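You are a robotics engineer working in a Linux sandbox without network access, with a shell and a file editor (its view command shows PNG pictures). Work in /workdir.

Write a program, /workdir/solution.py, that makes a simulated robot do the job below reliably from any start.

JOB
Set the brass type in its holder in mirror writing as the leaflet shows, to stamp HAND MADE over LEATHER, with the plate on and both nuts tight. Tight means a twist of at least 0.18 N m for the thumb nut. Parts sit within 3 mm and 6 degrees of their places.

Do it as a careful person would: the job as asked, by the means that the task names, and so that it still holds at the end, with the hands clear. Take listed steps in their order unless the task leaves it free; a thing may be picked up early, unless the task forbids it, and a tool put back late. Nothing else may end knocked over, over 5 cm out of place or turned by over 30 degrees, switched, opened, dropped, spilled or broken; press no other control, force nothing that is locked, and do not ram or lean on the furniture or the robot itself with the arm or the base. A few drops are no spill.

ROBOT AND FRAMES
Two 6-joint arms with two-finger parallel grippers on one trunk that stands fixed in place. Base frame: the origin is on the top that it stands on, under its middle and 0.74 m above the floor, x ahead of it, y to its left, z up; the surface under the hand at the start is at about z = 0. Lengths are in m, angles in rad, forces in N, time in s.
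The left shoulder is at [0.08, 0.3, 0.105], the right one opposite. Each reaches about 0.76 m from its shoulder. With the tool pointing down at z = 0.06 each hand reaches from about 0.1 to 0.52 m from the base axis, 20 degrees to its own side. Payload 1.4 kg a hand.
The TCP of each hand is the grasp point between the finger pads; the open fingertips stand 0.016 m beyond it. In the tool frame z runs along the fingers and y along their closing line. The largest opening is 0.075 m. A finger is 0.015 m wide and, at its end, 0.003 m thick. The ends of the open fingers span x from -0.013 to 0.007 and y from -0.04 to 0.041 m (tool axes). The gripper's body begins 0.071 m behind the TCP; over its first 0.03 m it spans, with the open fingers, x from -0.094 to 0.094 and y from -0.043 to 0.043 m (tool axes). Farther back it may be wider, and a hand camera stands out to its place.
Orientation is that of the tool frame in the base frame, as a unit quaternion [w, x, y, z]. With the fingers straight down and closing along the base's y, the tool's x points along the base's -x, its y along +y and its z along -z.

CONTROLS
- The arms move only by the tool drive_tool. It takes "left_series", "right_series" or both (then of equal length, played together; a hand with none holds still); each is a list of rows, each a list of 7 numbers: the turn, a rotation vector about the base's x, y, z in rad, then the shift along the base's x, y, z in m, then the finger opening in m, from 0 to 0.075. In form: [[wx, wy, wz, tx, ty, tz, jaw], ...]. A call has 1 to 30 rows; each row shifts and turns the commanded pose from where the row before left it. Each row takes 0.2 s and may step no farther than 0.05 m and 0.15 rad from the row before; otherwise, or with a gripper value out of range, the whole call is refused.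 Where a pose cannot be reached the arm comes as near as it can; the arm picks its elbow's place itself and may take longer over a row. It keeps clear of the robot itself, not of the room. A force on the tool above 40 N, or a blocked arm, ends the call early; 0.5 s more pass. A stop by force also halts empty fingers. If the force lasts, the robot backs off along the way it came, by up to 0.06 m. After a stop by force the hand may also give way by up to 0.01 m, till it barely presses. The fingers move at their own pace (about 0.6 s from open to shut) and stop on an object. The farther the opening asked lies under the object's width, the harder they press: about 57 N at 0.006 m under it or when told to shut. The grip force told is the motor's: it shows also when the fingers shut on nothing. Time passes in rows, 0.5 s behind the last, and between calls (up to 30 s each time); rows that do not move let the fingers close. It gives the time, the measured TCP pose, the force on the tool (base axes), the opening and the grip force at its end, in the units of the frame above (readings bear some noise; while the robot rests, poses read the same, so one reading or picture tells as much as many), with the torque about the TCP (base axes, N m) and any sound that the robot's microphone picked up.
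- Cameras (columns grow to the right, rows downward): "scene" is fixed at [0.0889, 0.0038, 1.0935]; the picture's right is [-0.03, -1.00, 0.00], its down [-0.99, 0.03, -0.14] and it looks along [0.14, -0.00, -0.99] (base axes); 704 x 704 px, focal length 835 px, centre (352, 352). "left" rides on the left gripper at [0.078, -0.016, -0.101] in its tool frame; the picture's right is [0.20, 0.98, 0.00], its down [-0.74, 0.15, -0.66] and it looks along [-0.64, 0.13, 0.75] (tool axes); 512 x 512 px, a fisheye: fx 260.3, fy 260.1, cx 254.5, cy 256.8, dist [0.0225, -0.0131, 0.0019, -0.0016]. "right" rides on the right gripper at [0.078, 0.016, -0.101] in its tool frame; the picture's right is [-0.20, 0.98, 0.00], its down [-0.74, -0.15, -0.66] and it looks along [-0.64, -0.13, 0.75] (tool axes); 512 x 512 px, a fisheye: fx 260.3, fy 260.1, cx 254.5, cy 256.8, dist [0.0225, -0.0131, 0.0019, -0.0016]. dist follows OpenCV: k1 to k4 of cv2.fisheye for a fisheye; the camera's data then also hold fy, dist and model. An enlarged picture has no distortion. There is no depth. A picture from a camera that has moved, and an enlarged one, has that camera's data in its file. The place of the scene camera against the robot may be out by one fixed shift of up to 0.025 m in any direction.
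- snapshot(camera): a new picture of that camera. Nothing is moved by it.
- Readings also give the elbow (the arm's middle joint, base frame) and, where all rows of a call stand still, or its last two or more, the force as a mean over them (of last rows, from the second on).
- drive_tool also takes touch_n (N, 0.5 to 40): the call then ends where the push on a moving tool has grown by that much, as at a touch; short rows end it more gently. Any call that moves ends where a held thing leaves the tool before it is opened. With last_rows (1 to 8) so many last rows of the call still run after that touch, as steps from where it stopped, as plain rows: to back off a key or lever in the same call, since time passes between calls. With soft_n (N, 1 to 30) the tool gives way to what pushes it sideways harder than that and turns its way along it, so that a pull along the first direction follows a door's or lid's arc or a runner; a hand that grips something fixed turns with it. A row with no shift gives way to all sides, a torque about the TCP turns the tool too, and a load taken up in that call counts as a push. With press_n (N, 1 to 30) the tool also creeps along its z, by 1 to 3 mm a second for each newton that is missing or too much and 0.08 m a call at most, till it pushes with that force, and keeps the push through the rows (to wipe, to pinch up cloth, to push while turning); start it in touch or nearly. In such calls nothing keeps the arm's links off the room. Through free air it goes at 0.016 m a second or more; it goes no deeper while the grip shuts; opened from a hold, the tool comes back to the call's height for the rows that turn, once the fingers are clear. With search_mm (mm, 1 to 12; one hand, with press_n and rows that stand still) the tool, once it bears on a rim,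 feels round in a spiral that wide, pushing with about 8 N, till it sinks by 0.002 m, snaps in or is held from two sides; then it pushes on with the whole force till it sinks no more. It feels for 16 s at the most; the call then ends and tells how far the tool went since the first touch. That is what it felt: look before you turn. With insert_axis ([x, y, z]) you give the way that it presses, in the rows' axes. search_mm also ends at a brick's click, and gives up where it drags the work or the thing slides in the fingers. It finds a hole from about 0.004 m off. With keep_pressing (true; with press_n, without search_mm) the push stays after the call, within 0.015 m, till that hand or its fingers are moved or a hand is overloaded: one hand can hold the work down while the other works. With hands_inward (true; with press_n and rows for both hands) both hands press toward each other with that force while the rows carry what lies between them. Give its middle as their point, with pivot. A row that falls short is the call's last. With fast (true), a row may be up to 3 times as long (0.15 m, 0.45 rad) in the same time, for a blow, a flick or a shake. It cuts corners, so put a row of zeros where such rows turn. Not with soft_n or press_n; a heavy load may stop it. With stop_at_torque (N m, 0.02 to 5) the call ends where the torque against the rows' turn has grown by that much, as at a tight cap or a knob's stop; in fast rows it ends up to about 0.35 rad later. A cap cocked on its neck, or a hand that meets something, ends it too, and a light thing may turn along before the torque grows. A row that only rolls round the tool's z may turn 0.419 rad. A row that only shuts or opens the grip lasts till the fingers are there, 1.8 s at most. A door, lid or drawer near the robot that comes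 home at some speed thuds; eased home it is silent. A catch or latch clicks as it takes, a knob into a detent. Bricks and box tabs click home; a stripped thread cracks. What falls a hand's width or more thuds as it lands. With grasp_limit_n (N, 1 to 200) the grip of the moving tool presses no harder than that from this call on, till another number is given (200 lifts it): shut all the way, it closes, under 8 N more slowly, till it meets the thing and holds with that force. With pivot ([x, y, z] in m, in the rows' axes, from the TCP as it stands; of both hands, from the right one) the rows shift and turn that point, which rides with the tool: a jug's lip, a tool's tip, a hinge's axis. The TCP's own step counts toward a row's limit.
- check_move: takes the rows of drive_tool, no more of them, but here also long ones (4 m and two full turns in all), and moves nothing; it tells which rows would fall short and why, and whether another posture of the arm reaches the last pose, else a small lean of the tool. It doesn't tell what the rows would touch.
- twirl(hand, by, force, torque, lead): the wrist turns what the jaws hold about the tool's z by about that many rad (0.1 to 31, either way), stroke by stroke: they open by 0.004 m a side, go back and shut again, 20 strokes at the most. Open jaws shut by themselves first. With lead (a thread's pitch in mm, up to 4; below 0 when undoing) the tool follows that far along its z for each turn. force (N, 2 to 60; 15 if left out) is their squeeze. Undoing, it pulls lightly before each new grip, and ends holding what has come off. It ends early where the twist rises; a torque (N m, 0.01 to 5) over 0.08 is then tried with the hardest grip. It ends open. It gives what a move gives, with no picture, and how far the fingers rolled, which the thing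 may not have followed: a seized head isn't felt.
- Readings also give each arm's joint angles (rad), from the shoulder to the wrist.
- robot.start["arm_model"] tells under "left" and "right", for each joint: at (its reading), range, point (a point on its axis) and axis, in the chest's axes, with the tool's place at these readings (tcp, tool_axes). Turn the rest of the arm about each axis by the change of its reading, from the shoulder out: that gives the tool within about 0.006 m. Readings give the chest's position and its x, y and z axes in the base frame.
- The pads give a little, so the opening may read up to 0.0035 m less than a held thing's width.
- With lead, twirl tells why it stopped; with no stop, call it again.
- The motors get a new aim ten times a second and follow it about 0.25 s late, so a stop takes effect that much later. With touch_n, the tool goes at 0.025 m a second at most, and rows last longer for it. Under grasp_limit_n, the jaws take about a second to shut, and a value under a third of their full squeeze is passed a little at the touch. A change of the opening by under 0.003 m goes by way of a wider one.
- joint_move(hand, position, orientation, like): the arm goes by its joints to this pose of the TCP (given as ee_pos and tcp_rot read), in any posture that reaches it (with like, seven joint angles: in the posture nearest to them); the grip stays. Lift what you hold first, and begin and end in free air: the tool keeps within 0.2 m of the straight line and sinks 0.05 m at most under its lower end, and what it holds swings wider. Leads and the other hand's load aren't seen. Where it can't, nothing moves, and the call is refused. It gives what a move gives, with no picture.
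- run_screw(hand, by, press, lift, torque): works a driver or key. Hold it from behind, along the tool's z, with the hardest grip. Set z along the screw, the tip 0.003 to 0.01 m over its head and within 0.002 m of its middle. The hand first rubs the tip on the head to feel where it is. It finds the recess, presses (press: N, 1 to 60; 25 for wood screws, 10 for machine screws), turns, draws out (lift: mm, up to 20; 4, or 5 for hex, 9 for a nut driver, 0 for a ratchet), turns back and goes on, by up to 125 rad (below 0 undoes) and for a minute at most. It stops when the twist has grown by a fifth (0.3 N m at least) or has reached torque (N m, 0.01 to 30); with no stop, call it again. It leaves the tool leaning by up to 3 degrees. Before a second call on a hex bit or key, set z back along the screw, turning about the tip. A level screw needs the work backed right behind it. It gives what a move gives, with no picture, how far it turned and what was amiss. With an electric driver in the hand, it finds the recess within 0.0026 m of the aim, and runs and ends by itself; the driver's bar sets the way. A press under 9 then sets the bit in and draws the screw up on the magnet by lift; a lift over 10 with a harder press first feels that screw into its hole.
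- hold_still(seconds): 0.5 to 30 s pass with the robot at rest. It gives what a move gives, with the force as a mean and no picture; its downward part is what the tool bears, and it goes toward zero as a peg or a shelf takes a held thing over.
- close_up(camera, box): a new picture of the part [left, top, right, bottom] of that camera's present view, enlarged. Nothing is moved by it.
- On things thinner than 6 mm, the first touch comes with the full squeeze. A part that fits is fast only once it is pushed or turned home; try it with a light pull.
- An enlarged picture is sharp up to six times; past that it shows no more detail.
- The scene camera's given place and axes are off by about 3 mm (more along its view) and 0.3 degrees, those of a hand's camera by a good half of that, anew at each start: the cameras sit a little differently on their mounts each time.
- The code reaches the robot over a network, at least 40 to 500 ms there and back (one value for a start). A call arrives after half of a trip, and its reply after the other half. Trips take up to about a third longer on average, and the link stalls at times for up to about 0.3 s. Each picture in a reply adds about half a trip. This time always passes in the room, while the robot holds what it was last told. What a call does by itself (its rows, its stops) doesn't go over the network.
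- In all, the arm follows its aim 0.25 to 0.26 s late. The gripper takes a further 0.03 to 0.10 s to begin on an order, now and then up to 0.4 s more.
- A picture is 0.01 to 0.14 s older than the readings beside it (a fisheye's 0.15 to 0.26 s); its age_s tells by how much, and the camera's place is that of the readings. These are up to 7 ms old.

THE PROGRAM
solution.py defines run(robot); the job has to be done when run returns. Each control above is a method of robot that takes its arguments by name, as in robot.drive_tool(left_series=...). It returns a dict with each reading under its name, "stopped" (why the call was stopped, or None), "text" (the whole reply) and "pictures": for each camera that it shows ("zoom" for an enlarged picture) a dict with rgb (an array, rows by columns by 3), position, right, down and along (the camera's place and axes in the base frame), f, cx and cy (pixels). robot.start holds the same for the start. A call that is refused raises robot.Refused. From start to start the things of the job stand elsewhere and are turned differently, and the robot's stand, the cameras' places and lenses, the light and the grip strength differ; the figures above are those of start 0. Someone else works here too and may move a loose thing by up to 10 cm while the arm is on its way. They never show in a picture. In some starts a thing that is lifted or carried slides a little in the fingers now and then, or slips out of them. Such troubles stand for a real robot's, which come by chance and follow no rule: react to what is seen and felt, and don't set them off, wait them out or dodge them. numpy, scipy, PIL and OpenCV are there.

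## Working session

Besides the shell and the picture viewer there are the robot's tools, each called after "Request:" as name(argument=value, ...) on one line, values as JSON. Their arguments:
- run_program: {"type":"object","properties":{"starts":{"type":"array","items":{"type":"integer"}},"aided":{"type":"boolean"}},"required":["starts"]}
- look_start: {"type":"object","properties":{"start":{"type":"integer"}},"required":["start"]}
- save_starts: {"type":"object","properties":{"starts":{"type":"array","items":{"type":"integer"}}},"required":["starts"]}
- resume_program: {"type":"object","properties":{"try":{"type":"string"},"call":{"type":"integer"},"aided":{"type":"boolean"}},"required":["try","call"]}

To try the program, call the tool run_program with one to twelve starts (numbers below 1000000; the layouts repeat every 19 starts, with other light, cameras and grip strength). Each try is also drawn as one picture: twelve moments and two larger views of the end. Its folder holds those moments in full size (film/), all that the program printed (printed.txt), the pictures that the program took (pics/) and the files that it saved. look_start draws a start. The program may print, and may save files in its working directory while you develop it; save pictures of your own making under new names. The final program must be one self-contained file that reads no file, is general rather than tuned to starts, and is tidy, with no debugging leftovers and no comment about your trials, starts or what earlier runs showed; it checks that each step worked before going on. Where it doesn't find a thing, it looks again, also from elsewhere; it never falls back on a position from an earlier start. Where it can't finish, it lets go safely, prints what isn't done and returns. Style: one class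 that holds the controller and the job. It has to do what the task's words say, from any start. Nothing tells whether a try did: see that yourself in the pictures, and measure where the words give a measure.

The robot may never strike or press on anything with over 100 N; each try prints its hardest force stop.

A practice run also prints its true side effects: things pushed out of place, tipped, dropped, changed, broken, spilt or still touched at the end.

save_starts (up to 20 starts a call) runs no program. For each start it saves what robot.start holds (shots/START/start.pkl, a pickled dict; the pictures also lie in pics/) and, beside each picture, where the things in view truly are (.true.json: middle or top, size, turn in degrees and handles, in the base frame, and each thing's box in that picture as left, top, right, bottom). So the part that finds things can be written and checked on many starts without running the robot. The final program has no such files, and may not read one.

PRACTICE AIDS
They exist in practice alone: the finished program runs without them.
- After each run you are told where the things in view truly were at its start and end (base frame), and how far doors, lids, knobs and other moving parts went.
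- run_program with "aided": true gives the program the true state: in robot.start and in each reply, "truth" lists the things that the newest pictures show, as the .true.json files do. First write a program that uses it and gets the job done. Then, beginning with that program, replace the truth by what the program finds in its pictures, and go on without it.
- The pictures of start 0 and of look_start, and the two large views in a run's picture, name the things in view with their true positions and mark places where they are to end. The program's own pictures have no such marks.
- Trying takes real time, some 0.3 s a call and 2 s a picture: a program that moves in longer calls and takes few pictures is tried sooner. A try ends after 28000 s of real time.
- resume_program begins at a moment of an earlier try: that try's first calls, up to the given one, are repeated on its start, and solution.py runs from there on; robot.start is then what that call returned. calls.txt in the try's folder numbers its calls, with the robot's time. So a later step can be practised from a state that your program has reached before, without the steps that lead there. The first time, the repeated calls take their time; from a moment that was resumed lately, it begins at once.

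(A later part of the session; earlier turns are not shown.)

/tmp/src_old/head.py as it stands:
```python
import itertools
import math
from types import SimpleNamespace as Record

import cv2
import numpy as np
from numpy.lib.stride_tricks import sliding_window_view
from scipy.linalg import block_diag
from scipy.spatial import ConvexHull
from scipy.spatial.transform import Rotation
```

```bash
cd /workdir && cat src/head.py src/a_geom.py src/f_hand.py
```

```text
import itertools
import math
from types import SimpleNamespace as Record

import cv2
import numpy as np
from scipy.linalg import block_diag
from scipy.optimize import linprog
from scipy.spatial import ConvexHull
from scipy.spatial.transform import Rotation


# ---------------------------------------------------------------- frames and solids

UP = np.array([0.0, 0.0, 1.0])
DOWN = np.diag([-1.0, 1.0, -1.0])       # the tool with its fingers straight down


def changed(record, **fields):
    return Record(**{**vars(record), **fields})


def turn(vector):
    return cv2.Rodrigues(np.asarray(vector, float))[0]


def turn_of(R):
    return Rotation.from_matrix(R).as_rotvec()


def rx(a):
    c, s = math.cos(a), math.sin(a)
    return np.array([[1, 0, 0], [0, c, -s], [0, s, c]])


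def ry(a):
    c, s = math.cos(a), math.sin(a)
    return np.array([[c, 0, s], [0, 1, 0], [-s, 0, c]])


def rz(a):
    c, s = math.cos(a), math.sin(a)
    return np.array([[c, -s, 0], [s, c, 0], [0, 0, 1]])


def pose(R=np.eye(3), p=(0, 0, 0)):
    T = np.eye(4)
    T[:3, :3], T[:3, 3] = R, p
    return T


def shift(x=0.0, y=0.0, z=0.0):
    return pose(p=(x, y, z))


def inv(T):
    return pose(T[:3, :3].T, -T[:3, :3].T @ T[:3, 3])


def apply(T, points):
    return np.asarray(points) @ T[:3, :3].T + T[:3, 3]


def twist(x):
    """The pose for a small shift and turn, six numbers."""
    return pose(turn(x[3:]), x[:3])


def twist_of(T):
    return np.r_[T[:3, 3], turn_of(T[:3, :3])]


def adjoint(T):
    """Carries a twist given in the frame T out into the frame that T is given in."""
    R, A = T[:3, :3], np.zeros((6, 6))
    A[:3, :3] = A[3:, 3:] = R
    A[:3, 3:] = np.cross(T[:3, 3], R.T).T
    return A


def spread(metres, degrees):
    """The covariance of a twist from its standard deviations."""
    return np.diag(np.r_[np.broadcast_to(metres, 3), np.radians(np.broadcast_to(degrees, 3))] ** 2)


def unit(v):
    return v / (np.linalg.norm(v, axis=-1, keepdims=True) + 1e-12)


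def apart(A, B):
    return float(np.linalg.norm(A[:3, 3] - B[:3, 3]))


def angle(a, b):
    return math.acos(np.clip(np.dot(a, b), -1, 1))


def swing(a, b):
    """The least turn that takes the direction a to b."""
    return turn(unit(np.cross(a, b)) * angle(a, b))


def hull(corners):
    """A convex solid, as the rows (normal, offset) of its faces."""
    return np.unique(ConvexHull(np.asarray(corners, float)).equations.round(7), axis=0)


def box_corners(x, y, z):
    return np.array(list(itertools.product(x, y, z)), float)


def box(x, y, z):
    return np.c_[np.r_[-np.eye(3), np.eye(3)], [x[0], y[0], z[0], -x[1], -y[1], -z[1]]]


def ring(radius, n=24, centre=(0, 0)):
    a = np.arange(n) * 2 * np.pi / n
    return np.c_[radius * np.cos(a), radius * np.sin(a)] + centre


def rectangle(half, centre=(0, 0)):
    return np.array([(-1, -1), (1, -1), (1, 1), (-1, 1)]) * half + centre


def at_height(outline, z):
    return np.c_[outline, np.full(len(outline), z)]


def cylinder(radius, z, centre=(0, 0)):
    return hull(np.vstack([at_height(ring(radius * 1.04, 8, centre), h) for h in z]))


def placed(T, solids, grow=0.0):
    """The solids, given in the frame T, in the outer frame."""
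    back = inv(T)
    return [s @ back - [0, 0, 0, grow] for s in solids]


def distance(solids, points):
    """How far each point is from the nearest solid (below zero inside one)."""
    least = np.full(np.shape(points)[:-1], np.inf)
    for s in solids:
        least = np.minimum(least, (points @ s[:, :3].T + s[:, 3]).max(-1))
    return least


def stacked(solids):
    """Many solids in one array, for gaps."""
    faces = max(map(len, solids))
    return np.array([np.resize(s, (faces, 4)) for s in solids], np.float32).transpose(1, 0, 2).copy()


def gaps(stack, points):
    """Like distance, for a stack of solids."""
    return (stack @ np.c_[points, np.ones(len(points))].T.astype(np.float32)).max(0).min(0)


def hidden(solids, points, eye):
    """Which points have one of the solids between them and the eye."""
    out = np.zeros(len(points), bool)
    for s in solids:
        a = points @ s[:, :3].T + s[:, 3]
        b = s[:, :3] @ eye + s[:, 3] - a
        t = -a / np.where(abs(b) < 1e-12, 1e-12, b)
        out |= np.where(b < 0, t, 0).max(1) < np.where(b >= 0, t, 1).min(1)
    return out


def loop(outline, z):
    return at_height(np.r_[outline, outline[:1]], z)


def sides(half, z, centre=(0, 0)):
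    """The four sides of a rectangle, without its corners."""
    corners = loop(rectangle(half, centre), z)
    return [np.array([a, b]) + unit(np.array([b - a, a - b])) * 0.0008 for a, b in zip(corners, corners[1:])]


def edge_points(lines, step):
    """Points along the lines, with their directions and the number of the line that each is on."""
    points, along, owner = [], [], []
    for k, line in enumerate(lines):
        steps = np.diff(line, axis=0)
        ends = np.cumsum(np.linalg.norm(steps, axis=1))
        n = max(1, round(ends[-1] / step))
        s = (np.arange(n) + 0.5) / n * ends[-1]
        i = np.searchsorted(ends, s)
        along.append(unit(steps[i]))
        points.append(line[i + 1] - along[-1] * (ends[i] - s)[:, None])
        owner.append(np.full(n, k))
    return np.vstack(points), np.vstack(along), np.concatenate(owner)


def model(solids, step, sharp, blocks=(), radius=0.0, rods=(), sunk=(), openings=(), drawn=()):
    """The edges of a part.

    Blocks have edges rounded by the radius, rods (an axis and a radius) show their two outlines,
    sunk edges show only through one of the openings at z = 0, and drawn ones only from well above.
    """
    rounded, middles = [], []
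    for corners in (box_corners(*block) for block in blocks):
        for a, b in itertools.combinations(corners, 2):
            if (a != b).sum() == 1:
                rounded.append(np.array([a, b]) + unit(np.array([b - a, a - b])) * 0.001)
                middles.append(corners.mean(0))
    axes, radii = [axis for axis, _ in rods for _ in "+-"], [s * r for _, r in rods for s in (1, -1)]
    points, along, owner = edge_points([*rounded, *axes, *sharp, *sunk, *drawn], step)
    kind = np.searchsorted(np.cumsum([len(rounded), len(axes), len(sharp), len(sunk)]), owner, "right")
    bulge, k = np.zeros_like(points), kind == 0
    bulge[k] = radius * unit(np.sign(points[k] - np.reshape(middles, (-1, 3))[owner[k]]) * (along[k] == 0))
    aside = np.zeros((len(points), 1))
    aside[kind == 1, 0] = np.array(radii)[owner[kind == 1] - len(rounded)]
    shafts = [hull(np.r_[at_height(o, -1.0), at_height(o, 1.0)]) for o in openings]
    nearest = np.argmin([distance([s], points) for s in shafts], axis=0) if shafts else 0
    return Record(points=points - (math.sqrt(2) - 1) * bulge, along=along, bulge=bulge, aside=aside, solids=solids,
                  cores=placed(np.eye(4), solids, -0.0004), shafts=shafts, shaft_of=np.where(kind == 3, nearest, -1),
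                  drawn=kind == 4)


PER_POINT = ("points", "along", "bulge", "aside", "shaft_of", "drawn")


def without_edges(shape, unwanted):
    return changed(shape, **{name: getattr(shape, name)[~unwanted(shape.points)] for name in PER_POINT})


def with_edges(shape, lines, step, solids):
    """The shape with more sharp edges, and with more solids that hide some of them."""
    more = model(solids, step, lines) if lines else None
    names = PER_POINT if more else ()
    return changed(shape, cores=shape.cores + placed(np.eye(4), solids, -0.0004),
                   **{name: np.concatenate([getattr(shape, name), getattr(more, name)]) for name in names})
# ---------------------------------------------------------------- the hand and its grips

WIDE_OPEN, FINGERTIP = 0.075, 0.0158
PAD = np.array([0.0, 0.0, 0.0115])      # the middle of what the fingertips pinch, in the tool's frame
FRICTION = np.array([0.002, 0.003, 0.002, 0.003, 0.003, 0.003])     # how far each joint trails its command
HOVER = 0.045                           # from how high the hand comes down on a place
LOOKOUT = 0.033                         # at what height it stops on the way, to look
GAP = 0.011                             # how much wider than a part the fingers open
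PITCHES = np.radians([-29, -24, -13, 0, 7, 14, 21, 29, 37, 44, 51])         # above zero the camera's side is lowered

# One finger, shut; the rest of the hand as balls (x, y, z, radius).
FINGER = np.array([(x, y, FINGERTIP - h) for h in (0, 0.005, 0.01, 0.016, 0.024, 0.033, 0.044, 0.056)
                   for x in np.linspace(-0.005 - 0.9 * h, 0.007, 3 + int(h / 0.008))
                   for y in (0, np.interp(h, (0, 0.028, 0.065), (0.0023, 0.007, 0.022)))])
FINGER_SOLID = hull(FINGER)
PALM = np.array([(x, y, -0.066, 0.017) for x in np.linspace(-0.095, 0, 5) for y in (-0.032, 0, 0.032)]
                + [(0.08, y, -0.105, 0.03) for y in (-0.008, 0.008)] + [(0.04, 0, -0.1, 0.025)]
                + [(-0.044, 0, z, 0.04) for z in (-0.11, -0.14, -0.17)])
FLOOR = np.array([[0.0, 0.0, 1.0, 0.0]])
POLE = [cylinder(0.05, (0, 0.048)), cylinder(0.036, (0, 0.11)), box((-0.35, 0.022), (-0.025, 0.025), (0.1, 0.8))]
ARM_BASES = {side: [cylinder(0.05, (0, 0.145), (0.06, 0.3 * side))] for side in SIDE.values()}


def finger_solids(tool, opening):
    return [(FINGER_SOLID * [1, s, 1, 1]) @ inv(tool @ shift(y=s * opening / 2)) for s in (1, -1)]


def arm_balls(arm, q, opening):
    """The hand and forearm in the world, as middles and radii."""
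    places, tool = joint_frames(arm.side, q + joint_error(q, arm.error))
    finger = FINGER + [0, opening / 2, 0]
    points = np.r_[apply(tool, np.r_[finger, finger * [1, -1, 1], PALM[:, :3]]), np.linspace(places[2], places[3], 6)]
    return apply(inv(arm.from_world), points), np.r_[np.zeros(2 * len(finger)), PALM[:, 3], [0.045] * 6]


BODY = stacked(POLE + [s for solids in ARM_BASES.values() for s in solids])


def elbow_room(arm, q):
    """How far the hand is from the robot's body and from its own upper arm."""
    places, tool = joint_frames(arm.side, q)
    hand, radii = apply(tool, np.r_[PALM[:, :3], [PAD]]), np.r_[PALM[:, 3], 0.015]
    upper_arm = np.linalg.norm(hand[:, None] - np.linspace(places[1], places[2], 10), axis=2).min(1) - 0.03
    forearm = gaps(BODY, np.linspace(places[2], places[3], 6)).min() - 0.025
    return min((np.minimum(gaps(BODY, hand), upper_arm) - radii).min(), forearm)


def arm_solids(arm):
    """The links of an arm where it stands."""
    places, tool = joint_frames(arm.side, arm.q)
    cube = box_corners(*[(-0.04, 0.04)] * 3)
    links = [hull(np.r_[a + cube, b + cube]) for a, b in zip(places[1:4], places[2:5])]
    return links + placed(tool, [box((-0.11, 0.11), (-0.06, 0.06), (-0.2, 0.02))])


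def grips_on(kind, R):
    """The tool's poses, in the part's frame, for taking a part that rests with the turn R."""
    grips, up = [], R[2]
    lowest = (kind.corners @ up).min() + kind.floor_gap
    for axis, width, pinch, doubt in kind.holds:
        for y, pitch in itertools.product((axis, -axis), PITCHES) if abs(axis @ up) < 0.3 else ():
            z = -unit(up - y * (y @ up))
            tool = np.c_[np.cross(y, z), y, z] @ ry(-pitch)
            T = pose(tool, pinch - tool @ PAD)
            tip = apply(T, box_corners((-0.005, 0.007), (-width / 2, width / 2), (FINGERTIP,)))
            T[:3, 3] -= z * max(0, lowest - (tip @ up).min())
            grips.append(Record(pose=T, approach=T, width=width, opening=width + GAP,
                                cost=doubt + 0.5 * (pitch - kind.best_pitch) ** 2))
            grips[-1].plain = grips[-1]
    return grips


def cramped_grips(grips, up):
    """The grips made off the middle, higher or askew; the closing fingers then square the part up."""
    found = []
    for grip, aside, higher, skew, lean in itertools.product(grips, (0, 0.004, -0.004), (0, 0.003),
                                                             (0, 0.3, -0.3), (0, 0.28, -0.28)):
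        level = np.cross(grip.pose[:3, 1], up)
        T = shift(*aside * level + higher * up) @ grip.pose
        pad = shift(*apply(T, PAD))
        found.append(changed(grip, pose=T, approach=pad @ pose(turn(skew * up) @ turn(lean * level)) @ inv(pad) @ T,
                             opening=grip.opening + 0.008 * (abs(skew) + abs(lean)),
                             cost=grip.cost + 60 * (abs(aside) + higher) + abs(skew) + 1.5 * abs(lean)))
    return found


def settings_down(kind, stage, grip):
    """The part's poses for letting go at a stage: level, or tipped so far that the hand need not lean too much."""
    tool = stage.pose[:3, :3] @ grip[:3, :3]
    if abs(tool[2, 1]) > 0.25:
        return []
    pitch = math.atan2(-tool[2, 0], -tool[2, 2])
    most = 0.1 if stage.rest else abs(grip[:2, 1]) @ kind.tips
    tips = {pitch - min(max(pitch, low), high) for low, high in np.radians([(-20, 40), (-27, 44), (-33, 47)])}
    return [resting(kind.corners, turn(tool[:, 1] * tip) @ stage.pose[:3, :3], stage.pose[:3, 3], stage.floor)
            for tip in tips if abs(tip) < most]


def kind_of(name, shape, corners, fit, rests, spans, holds, level_axes=(), tumble=0, **more):
    """A kind of part. Each hold is a closing line, the width along it, the point to pinch and a cost."""
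    low, high = corners.min(0), corners.max(0)
    kind = Record(name=name, shape=shape, corners=corners, fit=fit, rests=rests, box=box(*zip(low, high)),
                  turns=[headings(R, span, 10) for R, span in zip(rests, spans)],
                  tumbles=[R for axis in level_axes for a in np.radians(np.arange(0, tumble, 12))
                           for R in headings(rx(a) @ axis, 180, 10)],
                  cloud=box_corners(*[np.linspace(a, b, 2 + int((b - a) / 0.014)) for a, b in zip(low, high)]),
                  holds=[(np.array(axis, float), width, np.array(pinch), cost) for axis, width, pinch, cost in holds],
                  **more)
    kind.grips = [grips_on(kind, R) for R in rests]
    return kind


# Heights over a part's seat: at entry it first meets the holder, at inside it is surely in, at release it is let go.
# Tipped about its x or y by up to tips, it falls on to its base. The hand seats it at one of the pitches between leans.
PIECE_KIND = kind_of("piece", PIECES[None], PIECE_CORNERS, fit_piece, PIECE_RESTS, (180, 360, 360, 180),
                     [((0, 1, 0), 0.0159, (0, 0, 0.0065), 0), ((1, 0, 0), 0.0159, (0, 0, 0.0055), 0.1),
                      ((0, 0, 1), 0.0253, (0, 0, 0), 0.3)],
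                     level_axes=(np.eye(3), rz(np.pi / 2), ry(np.pi / 2)), tumble=360, least_score=0.55,
                     floor_gap=0.0025, best_pitch=0.2, tips=(0.5, 0.39), leans=(-0.3, 0.56),
                     entry=POCKET_DEPTH, inside=0.0045, release=0.003)
NUT_KIND = kind_of("nut", NUT, NUT_CORNERS, fit_nut, NUT_RESTS, (10, 180),
                   [((*xy, 0), 2 * NUT_RADIUS, (0, 0, 0), 0) for xy in ring(1, 12)[:6]]
                   + [((0, 0, 1), 2 * NUT_HALF, (0, 0, 0), 0.3)],
                   level_axes=(np.eye(3),), tumble=180, least_score=0.62,
                   floor_gap=0.003, best_pitch=0.0, tips=(0.7, 0.7), leans=(-0.08, 0.08),
                   entry=0.009, inside=0.0072, release=0.003)
PLATE_KIND = kind_of("plate", PLATE, box_corners((-0.138, 0.138), (-0.0292, 0.0292), (-PLATE_THICKNESS, 0)),
                     fit_plate, [np.eye(3)], (180,),
                     [((0, 1, 0), 2 * PLATE_HALF[1], (x, 0, -0.002), 8 * abs(x)) for x in (0, -0.03, 0.03)],
                     least_score=0.55, floor_gap=-0.002, best_pitch=0.05, tips=(0.05, 0.05), leans=(-0.45, 0.56),
                     entry=0.0175, inside=0.0095, release=0.004)


def shape_of(part):
    return PIECES[part.letter] if part.kind is PIECE_KIND else part.kind.shape


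# A piece is eased into its pocket by one corner. Each step: how far toward that corner along x and y,
# how high over the seat, and what share of the full lean.
EASING = [(-0.001, -0.0015, 0.012, 0.5), (-0.002, -0.003, 0.012, 1), (-0.002, -0.003, 0.009, 1), (-0.002, -0.003, 0.006, 1),
          (0.0, -0.001, 0.006, 1), (0.0015, 0.001, 0.006, 1), (0.003, 0.003, 0.006, 1), (0.005, 0.005, 0.006, 1),
          (0.005, 0.005, 0.006, 1), (0.004, 0.004, 0.005, 0.67), (0.0033, 0.0033, 0.004, 0.33), (0.0025, 0.0025, 0.002, 0),
          (0, 0, 0.0, 0)]


def eased(seat, corner, x, y, z, lean):
    """A piece's pose on the holder at one step of EASING toward the corner (the signs of x and y)."""
    foot = shift(*seat[:3, 3]) @ shift(z=PIECE_BOTTOM)
    R = rx(-0.14 * lean * corner[1]) @ ry(0.12 * lean * corner[0])
    return foot @ pose(R, (x * corner[0], y * corner[1], z)) @ inv(foot) @ seat


# The seats on the holder.
PLATE_SEAT = shift(z=PLATE_THICKNESS)
NUT_SEATS = {stud: shift(*stud, PLATE_SEAT[2, 3] + NUT_HALF) for stud in STUDS}
PIECE_SEATS = {pocket: shift(*pocket, -POCKET_DEPTH - PIECE_BOTTOM) for pocket in POCKETS}
NUT_GRIP = pose(DOWN, PAD + 0.0015 * UP)        # the tool over a nut's seat while it turns the nut
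NUT_OPENING = 2 * NUT_RADIUS + 0.014
FIRM, ENOUGH = 0.42, 0.29       # the twist to tighten to, and the one that will do if the work turns along first
HALF_TURN = pose(rz(np.pi))
SAME_HALF_TURNED = ("H", "N", "*")
PATIENCE = 24       # so many steps in a row may bring the job no further
```

```bash
cd /workdir && cat src/g_motion.py src/i_plan.py
```

```text
class Trouble(Exception):
    """A step has not worked; the table has to be looked over again."""


class TypeSetter:
    """Sets the type, puts the plate on and tightens the nuts.

    The world is the scene camera's frame. Each arm is calibrated against it with its own camera,
    and every grip and insertion is aimed from a fresh picture of that camera.
    """

    def __init__(self, robot):
        self.robot = robot
        self.arms = [Record(name=name, side=side, error=np.zeros(len(ERROR_SPREAD)), from_world=np.eye(4),
                            lead=np.zeros(6), jaw=WIDE_OPEN, held=None, parked=False, calibrated=False,
                            lens=view_of(robot.start["pictures"][name])) for name, side in SIDE.items()]
        self.take_readings(robot.start)
        for arm in self.arms:
            arm.aim, arm.mount = arm.q, inv(true_tool(arm, arm.q)) @ arm.lens.read
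        self.slab = self.leaflet = self.holder = self.plate = None
        self.scene_shift = np.eye(4)
        self.parts = []             # the loose pieces and nuts
        self.doubted = []           # the places where a part was lost, or was not found from close by
        self.filled = set()         # the pockets that hold their piece
        self.plate_on = False
        self.nuts_on = {}           # for each stud with a nut, whether that is tight
        self.shunned = []           # the arms and postures with which a step has failed
        self.unrest = 0.0           # grows while the job comes no further, so that plans vary
        self.last_trouble = None
        self.random = np.random.default_rng(0)

    # ------------------------------------------------------------ moving

    def take_readings(self, reply):
        for arm in self.arms:
            R = Rotation.from_quat(np.roll(reply[arm.name + "_tcp_rot"], -1)).as_matrix()
            arm.q = joint_angles(arm.side, pose(R, reply[arm.name + "_ee_pos"]))
            arm.width, arm.torque = reply[arm.name + "_grip_width"], np.array(reply[arm.name + "_torque"])
        return reply

    def rows_for(self, arm, path, rest=1):
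        """The rows that take the arm from its aim through the path, leading each joint by its friction."""
        poses = [joint_frames(arm.side, arm.aim + arm.lead)[1]]
        for q in path:
            arm.lead, arm.aim = np.clip(arm.lead + 1.5 * (q - arm.aim), -FRICTION, FRICTION), q
            poses.append(joint_frames(arm.side, q + arm.lead)[1])
        poses += poses[-1:] * rest
        return [np.r_[turn_of(B[:3, :3] @ A[:3, :3].T), B[:3, 3] - A[:3, 3], arm.jaw].tolist()
                for A, B in zip(poses, poses[1:])]

    def follow(self, arm, path, rest=1, **options):
        """Drives along a path of joint readings; tells whether it came to the end without a stop."""
        rows, arm.parked = self.rows_for(arm, path, rest), False
        for first in range(0, len(rows), 30):
            reply = self.take_readings(self.robot.drive_tool(**{arm.name + "_series": rows[first:first + 30]}, **options))
            if arm.held and arm.jaw == 0 and arm.width < arm.held.width - 0.007:
                note("slip", said(reply), true_tool(arm, arm.q)[:3, 3].round(3))
                self.forget(arm.held.part, true_tool(arm, arm.q)[:3, 3])
                opening, arm.held, arm.aim = arm.held.width + 0.008, None, arm.q
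                self.grip(arm, min(opening, WIDE_OPEN))
                raise Trouble("a part slipped out of the fingers")
            if reply["stopped"]:
                note("stopped", reply["stopped"], reply[arm.name + "_contact_force"])
                arm.aim = arm.q
                return False
        return True

    def move(self, arm, T, step=0.012, **options):
        """Takes the tool straight to the pose T."""
        start = true_tool(arm, arm.aim)
        way = twist_of(inv(start) @ T)
        n = math.ceil(max(np.linalg.norm(way[:3]) / step, np.linalg.norm(way[3:]) / 0.1, 1))
        first, last = readings_for(arm, start) - arm.aim, readings_for(arm, T)
        path = [readings_for(arm, start @ twist(way * k / n)) - first * (1 - k / n) for k in range(1, n)]
        return self.follow(arm, [*path, last], **options)

    @staticmethod
    def descent(arm, T, height):
        """The joint readings on a way down to that height over T that ends with each joint moving one set way.

        So the joints' friction leaves the same offset each time, and a measured miss can be aimed off.
        """
        heights = np.linspace(HOVER - 0.008, height, 2 + int((HOVER - 0.008 - height) / 0.011))
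        top, *path = [readings_for(arm, shift(z=z) @ T) for z in (HOVER, *heights)]
        way = np.where(top - path[0] > -0.002, 1, -1)
        return [path[0] + way * np.maximum(abs(top - path[0]), 0.014), *path]

    def hover(self, arm, T, opening=None):
        """Brings the hand over the pose T, to where it can look."""
        top, *path = self.descent(arm, T, LOOKOUT)
        self.travel(arm, top, opening, path)
        arm.aim = arm.q

    def come_down(self, arm, T, height=0.0):
        """Draws straight up from close by and comes down anew, to that height over the pose T."""
        path, here = self.descent(arm, T, height), true_tool(arm, arm.aim)
        rise = max(0.0, T[2, 3] + LOOKOUT - here[2, 3])
        up = [readings_for(arm, shift(z=z) @ here) for z in np.linspace(0, rise, 1 + int(rise / 0.01))[1:]]
        if not self.follow(arm, up + self.joint_path(arm, [[arm.aim, *up][-1], path[0]]) + path[1:]):
            raise Trouble("the hand was stopped on its way down")

    def home_in(self, arm, T):
        """Makes up for what the hand lacks of the pose T, if that is much; gives the twist that is still lacking."""
        for _ in range(2):
            if apart(true_tool(arm, arm.q), T) > 0.0028:
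                note("home in", (twist_of(inv(T) @ true_tool(arm, arm.q)) * MMDEG).round(1))
                arm.aim = arm.q
                self.move(arm, T, step=0.003)
        return twist_of(inv(true_tool(arm, arm.q)) @ T)

    def lift(self, arm, height, step=0.012):
        if not self.move(arm, shift(z=height) @ true_tool(arm, arm.aim), step):
            raise Trouble("the hand was stopped as it rose")

    def grip(self, arm, opening, force=200):
        arm.jaw = opening
        self.follow(arm, [], rest=2, grasp_limit_n=force)

    @staticmethod
    def joint_path(arm, corners):
        """Joint readings from corner to corner, in steps that a row can take."""
        path = []
        for a, b in zip(corners, corners[1:]):
            poses = [joint_frames(arm.side, q)[1] for q in np.linspace(a, b, 7)]
            steps = np.array([twist_of(inv(A) @ B) for A, B in zip(poses, poses[1:])]).reshape(-1, 2, 3)
            n = math.ceil(6 * (np.linalg.norm(steps, axis=2) / (0.033, 0.125)).max())
            path += list(np.linspace(a, b, n + 1)[1:])
        return path

    @staticmethod
    def raised(arm, q, rise, pull):
        """The joint readings with the tool higher and drawn in toward the arm's base."""
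        inward = min(pull, max(0.0, math.hypot(*joint_frames(arm.side, q)[1][:2, 3] - (0.06, 0.3 * arm.side)) - 0.25))
        T = shift(-inward * math.cos(q[0]), -inward * math.sin(q[0]), rise) @ joint_frames(arm.side, q)[1]
        return np.clip(joint_angles(arm.side, T), *EASY_REACH)

    def way_to(self, arm, goal):
        """The path to the joint readings goal that keeps best clear of everything."""
        room, start = self.obstacles(arm), arm.q
        width, wide_berth = arm.width if arm.held else max(arm.jaw, arm.width), 0.022 if arm.calibrated else 0.04
        at_ends = min(self.clearance(arm, q, width, room, arm.held) for q in (start, goal))

        def way(rise, pull, via=()):
            over = [self.raised(arm, q, rise, pull) for q in (start, goal)] if rise else []
            path = self.joint_path(arm, [start, *over[:1], *via, *over[1:], goal]) or [goal]
            free = np.array([self.clearance(arm, q, width, room, arm.held) for q in
                             np.r_[path, (np.r_[[start], path][:-1] + path) / 2]])
            return Record(path=path, least=free.min(),
                          cost=100 * (np.maximum(wide_berth - free, 0) ** 2).sum() + 0.2 * rise + 0.001 * len(path))

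        best = min((way(*over) for over in ((0, 0), (0.035, 0), (0.07, 0.04), (0.12, 0.1))), key=lambda way: way.cost)
        for _ in range(60):
            if best.least > min(wide_berth / 2, at_ends - 0.003):
                break
            via = np.clip((start + goal) / 2 + self.random.normal(0, 0.4, 6), *EASY_REACH)
            best = min(best, way(self.random.choice((0, 0.05)), 0, [via]), key=lambda way: way.cost)
        note("travel", arm.name, len(best.path), "least %.3f" % best.least, _)
        if best.least < min(0.0, self.clearance(arm, start, width, room, arm.held)) - 0.002:
            raise Trouble("there is no free way for the hand")
        return best.path

    def travel(self, arm, goal, opening=None, onward=()):
        """Goes to the joint readings goal, and on through more of them."""
        arm.aim, arm.jaw = arm.q, arm.jaw if opening is None else opening
        if not self.follow(arm, [*self.way_to(arm, goal), *onward]) \
                or apart(true_tool(arm, arm.q), true_tool(arm, arm.aim)) > 0.02:
            raise Trouble("the hand did not get where it was sent")

    @staticmethod
    def parking(arm):
        heading = 1.8 * arm.side
        place = (0.06 + 0.37 * math.cos(heading), 0.3 * arm.side + 0.37 * math.sin(heading), 0.12)
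        return joint_angles(arm.side, pose(rz(heading) @ ry(-0.3) @ DOWN, place))

    def swing_aside(self):
        """Takes both arms from where they start out to the sides."""
        paths = [self.joint_path(arm, [arm.q, self.parking(arm)]) for arm in self.arms]
        count = max(map(len, paths))
        self.take_readings(self.robot.drive_tool(**{arm.name + "_series": self.rows_for(arm, path, count - len(path))
                                                    for arm, path in zip(self.arms, paths)}))
        for arm in self.arms:
            arm.parked = True

    def park(self, but=None):
        """Takes the arms, but for that one, out to the sides."""
        for arm in self.arms:
            if arm is not but and not arm.parked:
                self.travel(arm, self.parking(arm))
                arm.parked = True

    # ------------------------------------------------------------ what is in the way

    def mounted(self, plate=True):
        """The solids of what has been put on the holder, in its frame."""
        solids = [s for pocket in self.filled for s in placed(PIECE_SEATS[pocket], PIECES[None].solids)]
        solids += placed(PLATE_SEAT, [PLATE_KIND.box]) * (plate and self.plate_on)
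        return solids + [s for stud in self.nuts_on for s in placed(NUT_SEATS[stud], [cylinder(NUT_RADIUS, (-0.005, 0.01))])]

    def stands(self):
        """The solids of the arms' bases and of the pole between them."""
        bases = [s for arm in self.arms for s in placed(inv(arm.from_world), ARM_BASES[arm.side])]
        return bases + placed(shift(*np.mean([arm.error[BASE_ERROR][:2] for arm in self.arms], axis=0)), POLE)

    def solids(self, without=None):
        """All that stands on the table, apart from the arms and that part."""
        loose = [part for part in self.parts + [self.plate] * (not self.plate_on) if part and part is not without]
        solids = self.stands() + placed(self.slab, SLAB.solids) + placed(self.leaflet, LEAFLET.solids)
        solids += placed(self.holder, HOLDER.solids + self.mounted()) if self.holder is not None else []
        return solids + [s for part in loose for s in placed(part.pose, [part.kind.box])]

    def obstacles(self, arm=None, without=None):
        without = arm.held.part if arm and arm.held else without
        return stacked([FLOOR] + self.solids(without) + placed(self.slab, BARS))

    @staticmethod
    def clearance(arm, q, opening, room, held=None):
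        """How far the arm, and what it holds, is from the nearest obstacle."""
        points, radii = arm_balls(arm, q, opening)
        least = (gaps(room, points) - radii).min()
        if held:
            least = min(least, gaps(room, apply(true_tool(arm, q) @ held.pose, held.part.kind.cloud)).min())
        return float(least)

    # ------------------------------------------------------------ planning

    def seats(self, part):
        """The free seats on the holder that the part may take, as (place, pose)."""
        if part.kind is PLATE_KIND:
            return [(None, PLATE_SEAT), (None, PLATE_SEAT @ HALF_TURN)]
        if part.kind is NUT_KIND:
            return [(stud, seat @ pose(R)) for stud, seat in NUT_SEATS.items() if stud not in self.nuts_on
                    for R in headings(np.eye(3), 360, 30)]
        turns = [np.eye(4)] + [HALF_TURN] * (part.letter in SAME_HALF_TURNED)
        free = [pocket for pocket, letter in POCKETS.items() if pocket not in self.filled and part.letter in (letter, None)]
        return [(pocket, PIECE_SEATS[pocket] @ T) for pocket in free[:3] for T in turns]

    def stages(self, part):
        """The ways of putting the part down, at the freest spot of each zone of the table."""
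        kind = part.kind
        local = box_corners(np.arange(-0.32, 0.321, 0.01), np.arange(-0.23, 0.1, 0.01), (0,))
        cells = apply(self.slab, local)
        cells[:, 2] = floor_under(self.slab, cells)
        things = [s for s in self.solids(part) if distance([s], apply(self.slab, (0, 0, -0.006))) > 0]
        room = stacked(things + placed(self.slab, BARS))
        free = np.minimum(gaps(room, cells + 0.011 * UP), abs(beyond(self.slab, SLAB_HALF, cells)) + 0.012)
        worth = np.minimum(free, 0.06) - 0.05 * np.linalg.norm(cells - self.holder[:3, 3], axis=1)
        worth += self.unrest * 0.02 * self.random.random(len(cells))
        zones = (local[:, 0] + 0.325) // 0.13 * 2 + (local[:, 1] > -SLAB_HALF[1])
        best = [np.argmax(np.where(zones == zone, worth, -1)) for zone in np.unique(zones)]
        radius = np.linalg.norm(kind.corners[:, :2], axis=1).max()
        return [Record(pose=resting(kind.corners, R, cells[k], cells[k, 2]), rest=rest, floor=cells[k, 2],
                       cost=0.5 * np.linalg.norm(cells[k] - part.pose[:3, 3]) + 0.01 / min(free[k], 0.06))
                for k in best if free[k] > radius + 0.02
                for rest, base in enumerate(kind.rests[:3]) for R in headings(base, 360, 30)]

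    def strain(self, arm, T, opening, room):
        """How near to its limits and to obstacles the arm comes on its way down to T; infinite if too near."""
        low = readings_for(arm, T)
        if leeway(low) < 0.07 or leeway(high := readings_for(arm, shift(z=HOVER) @ T)) < 0.07:
            return np.inf
        gap = np.inf
        for q in (low, 0.7 * low + 0.3 * high, high):
            if (gap := min(gap, self.clearance(arm, q, opening, room))) < 0.0005:
                return np.inf
        failed = sum(math.exp(-8 * ((q - high) ** 2).sum()) for other, q in self.shunned if other == arm.name)
        return 0.04 / min(leeway(low), leeway(high)) + 0.0006 / gap + 35 * max(0.0, 0.055 - elbow_room(arm, low)) \
            + 1.5 * failed + self.unrest * self.random.random()

    def best_target(self, task, arm, grip, moves):
        """The cheapest place for a part in this grip: its seat, or a stage from which fewer moves seat it."""
        best, kind = Record(cost=np.inf), task.part.kind
        if moves == 1:
            for place, seat in self.seats(task.part):
                R = seat[:3, :3] @ grip.pose[:3, :3]
                if abs(R[2, 1]) < 0.2 and kind.leans[0] < math.atan2(-R[2, 0], -R[2, 2]) < kind.leans[1]:
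                    T = self.holder @ shift(z=kind.release) @ seat @ grip.pose
                    cost = max(self.strain(arm, T, grip.width + more, task.room) for more in (-0.002, 0.008))
                    best = Record(cost=cost, place=place, seat=seat) if cost < best.cost else best
            return best
        for stage in task.stages:
            known = task.costs.get(key := (id(stage), moves - 1), moves - 2)
            if stage.rest and moves == 2 or 1 + stage.cost + known >= best.cost:
                continue
            for T in settings_down(kind, stage, grip.pose):
                cost = 1 + stage.cost + 2 * angle(T[:3, 2], stage.pose[:3, 2]) ** 2
                if cost + known < best.cost:
                    cost += self.strain(arm, T @ grip.pose, grip.width + GAP, task.room)
                if cost + known < best.cost:
                    if key not in task.costs:
                        task.costs[key] = known = self.best_grip(task, stage.pose, kind.grips[stage.rest], moves - 1).cost
                    best = Record(cost=cost + known, stage=stage, pose=T, seat=None) if cost + known < best.cost else best
        return best

    def best_grip(self, task, T, grips, moves, from_here=False):
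        """The cheapest grip on the part at the pose T from which that many moves seat it."""
        best = Record(cost=np.inf)
        for grip, arm in itertools.product(sorted(grips, key=lambda grip: grip.cost), self.arms):
            key, cost = (id(grip.plain), arm.name, moves), grip.cost
            if cost + task.costs.get(key, moves - 1) >= best.cost:
                continue
            if from_here:
                cost += 0.4 * arm.parked + 0.06 * abs(readings_for(arm, T @ grip.approach) - arm.q).sum()
            cost += self.strain(arm, T @ grip.approach, grip.opening, task.room)
            if cost + moves - 1 < best.cost:
                if key not in task.costs:
                    task.costs[key] = self.best_target(task, arm, grip.plain, moves).cost
                if cost + task.costs[key] < best.cost:
                    best = Record(cost=cost + task.costs[key], part=task.part, arm=arm, grip=grip, moves=moves)
        return best

    def task_for(self, part, moves, slack=0.0):
        """What planning needs to know about one part; slack is how far the fingers may brush what is there."""
        return Record(part=part, room=self.obstacles(without=part) + np.float32((0, 0, 0, slack)), costs={},
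                      stages=self.stages(part) if moves > 1 else [])

    def plan(self, parts):
        """The part that takes the fewest moves, with the arm and the grip for the first of them; or None."""
        for cramped, moves in itertools.product((False, True), (1, 2, 3, 4)):
            best = Record(cost=np.inf)
            for part in sorted(parts, key=lambda part: min(apart(part.pose, true_tool(arm, arm.q)) + arm.parked
                                                           for arm in self.arms)):
                grips = grips_on(part.kind, part.pose[:3, :3])
                grips = cramped_grips(grips, part.pose[2, :3]) if cramped else grips
                best = min(best, self.best_grip(self.task_for(part, moves), part.pose, grips, moves, True),
                           key=lambda plan: plan.cost)
                if moves > 1 and best.cost < np.inf:
                    break
            if best.cost < np.inf:
                return best
        return None

    def target_for(self, arm, first=1):
        """Where the held part goes next."""
        held = arm.held
        grip = Record(pose=inv(held.pose), width=held.width)
        for moves, slack in itertools.product(range(first, 5), (0, 0.002)):
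            best = self.best_target(self.task_for(held.part, moves, slack if moves > 1 else slack / 2), arm, grip, moves)
            if best.cost < np.inf:
                return best
        return None

    def stroke_round(self, stud):
        """The arm that can turn farthest round a stud, and its tool's poses on the holder for one such stroke."""
        room, strokes = self.obstacles(), []
        poses = [NUT_SEATS[stud] @ pose(rz(-a)) @ NUT_GRIP for a in np.arange(0, 4 * np.pi, 0.135)]
        for arm in self.arms:
            runs = itertools.groupby(poses, lambda T: self.strain(arm, self.holder @ T, NUT_OPENING, room) < np.inf)
            strokes += [(arm, list(run)[1:-1]) for free, run in runs if free]
        arm, stroke = max(strokes, key=lambda s: len(s[1]) * (1.3 - 0.3 * s[0].parked), default=(None, []))
        note("stroke", arm and arm.name, len(stroke))
        if len(stroke) < 7:
            raise Trouble("a nut is out of reach")
        return arm, stroke
```

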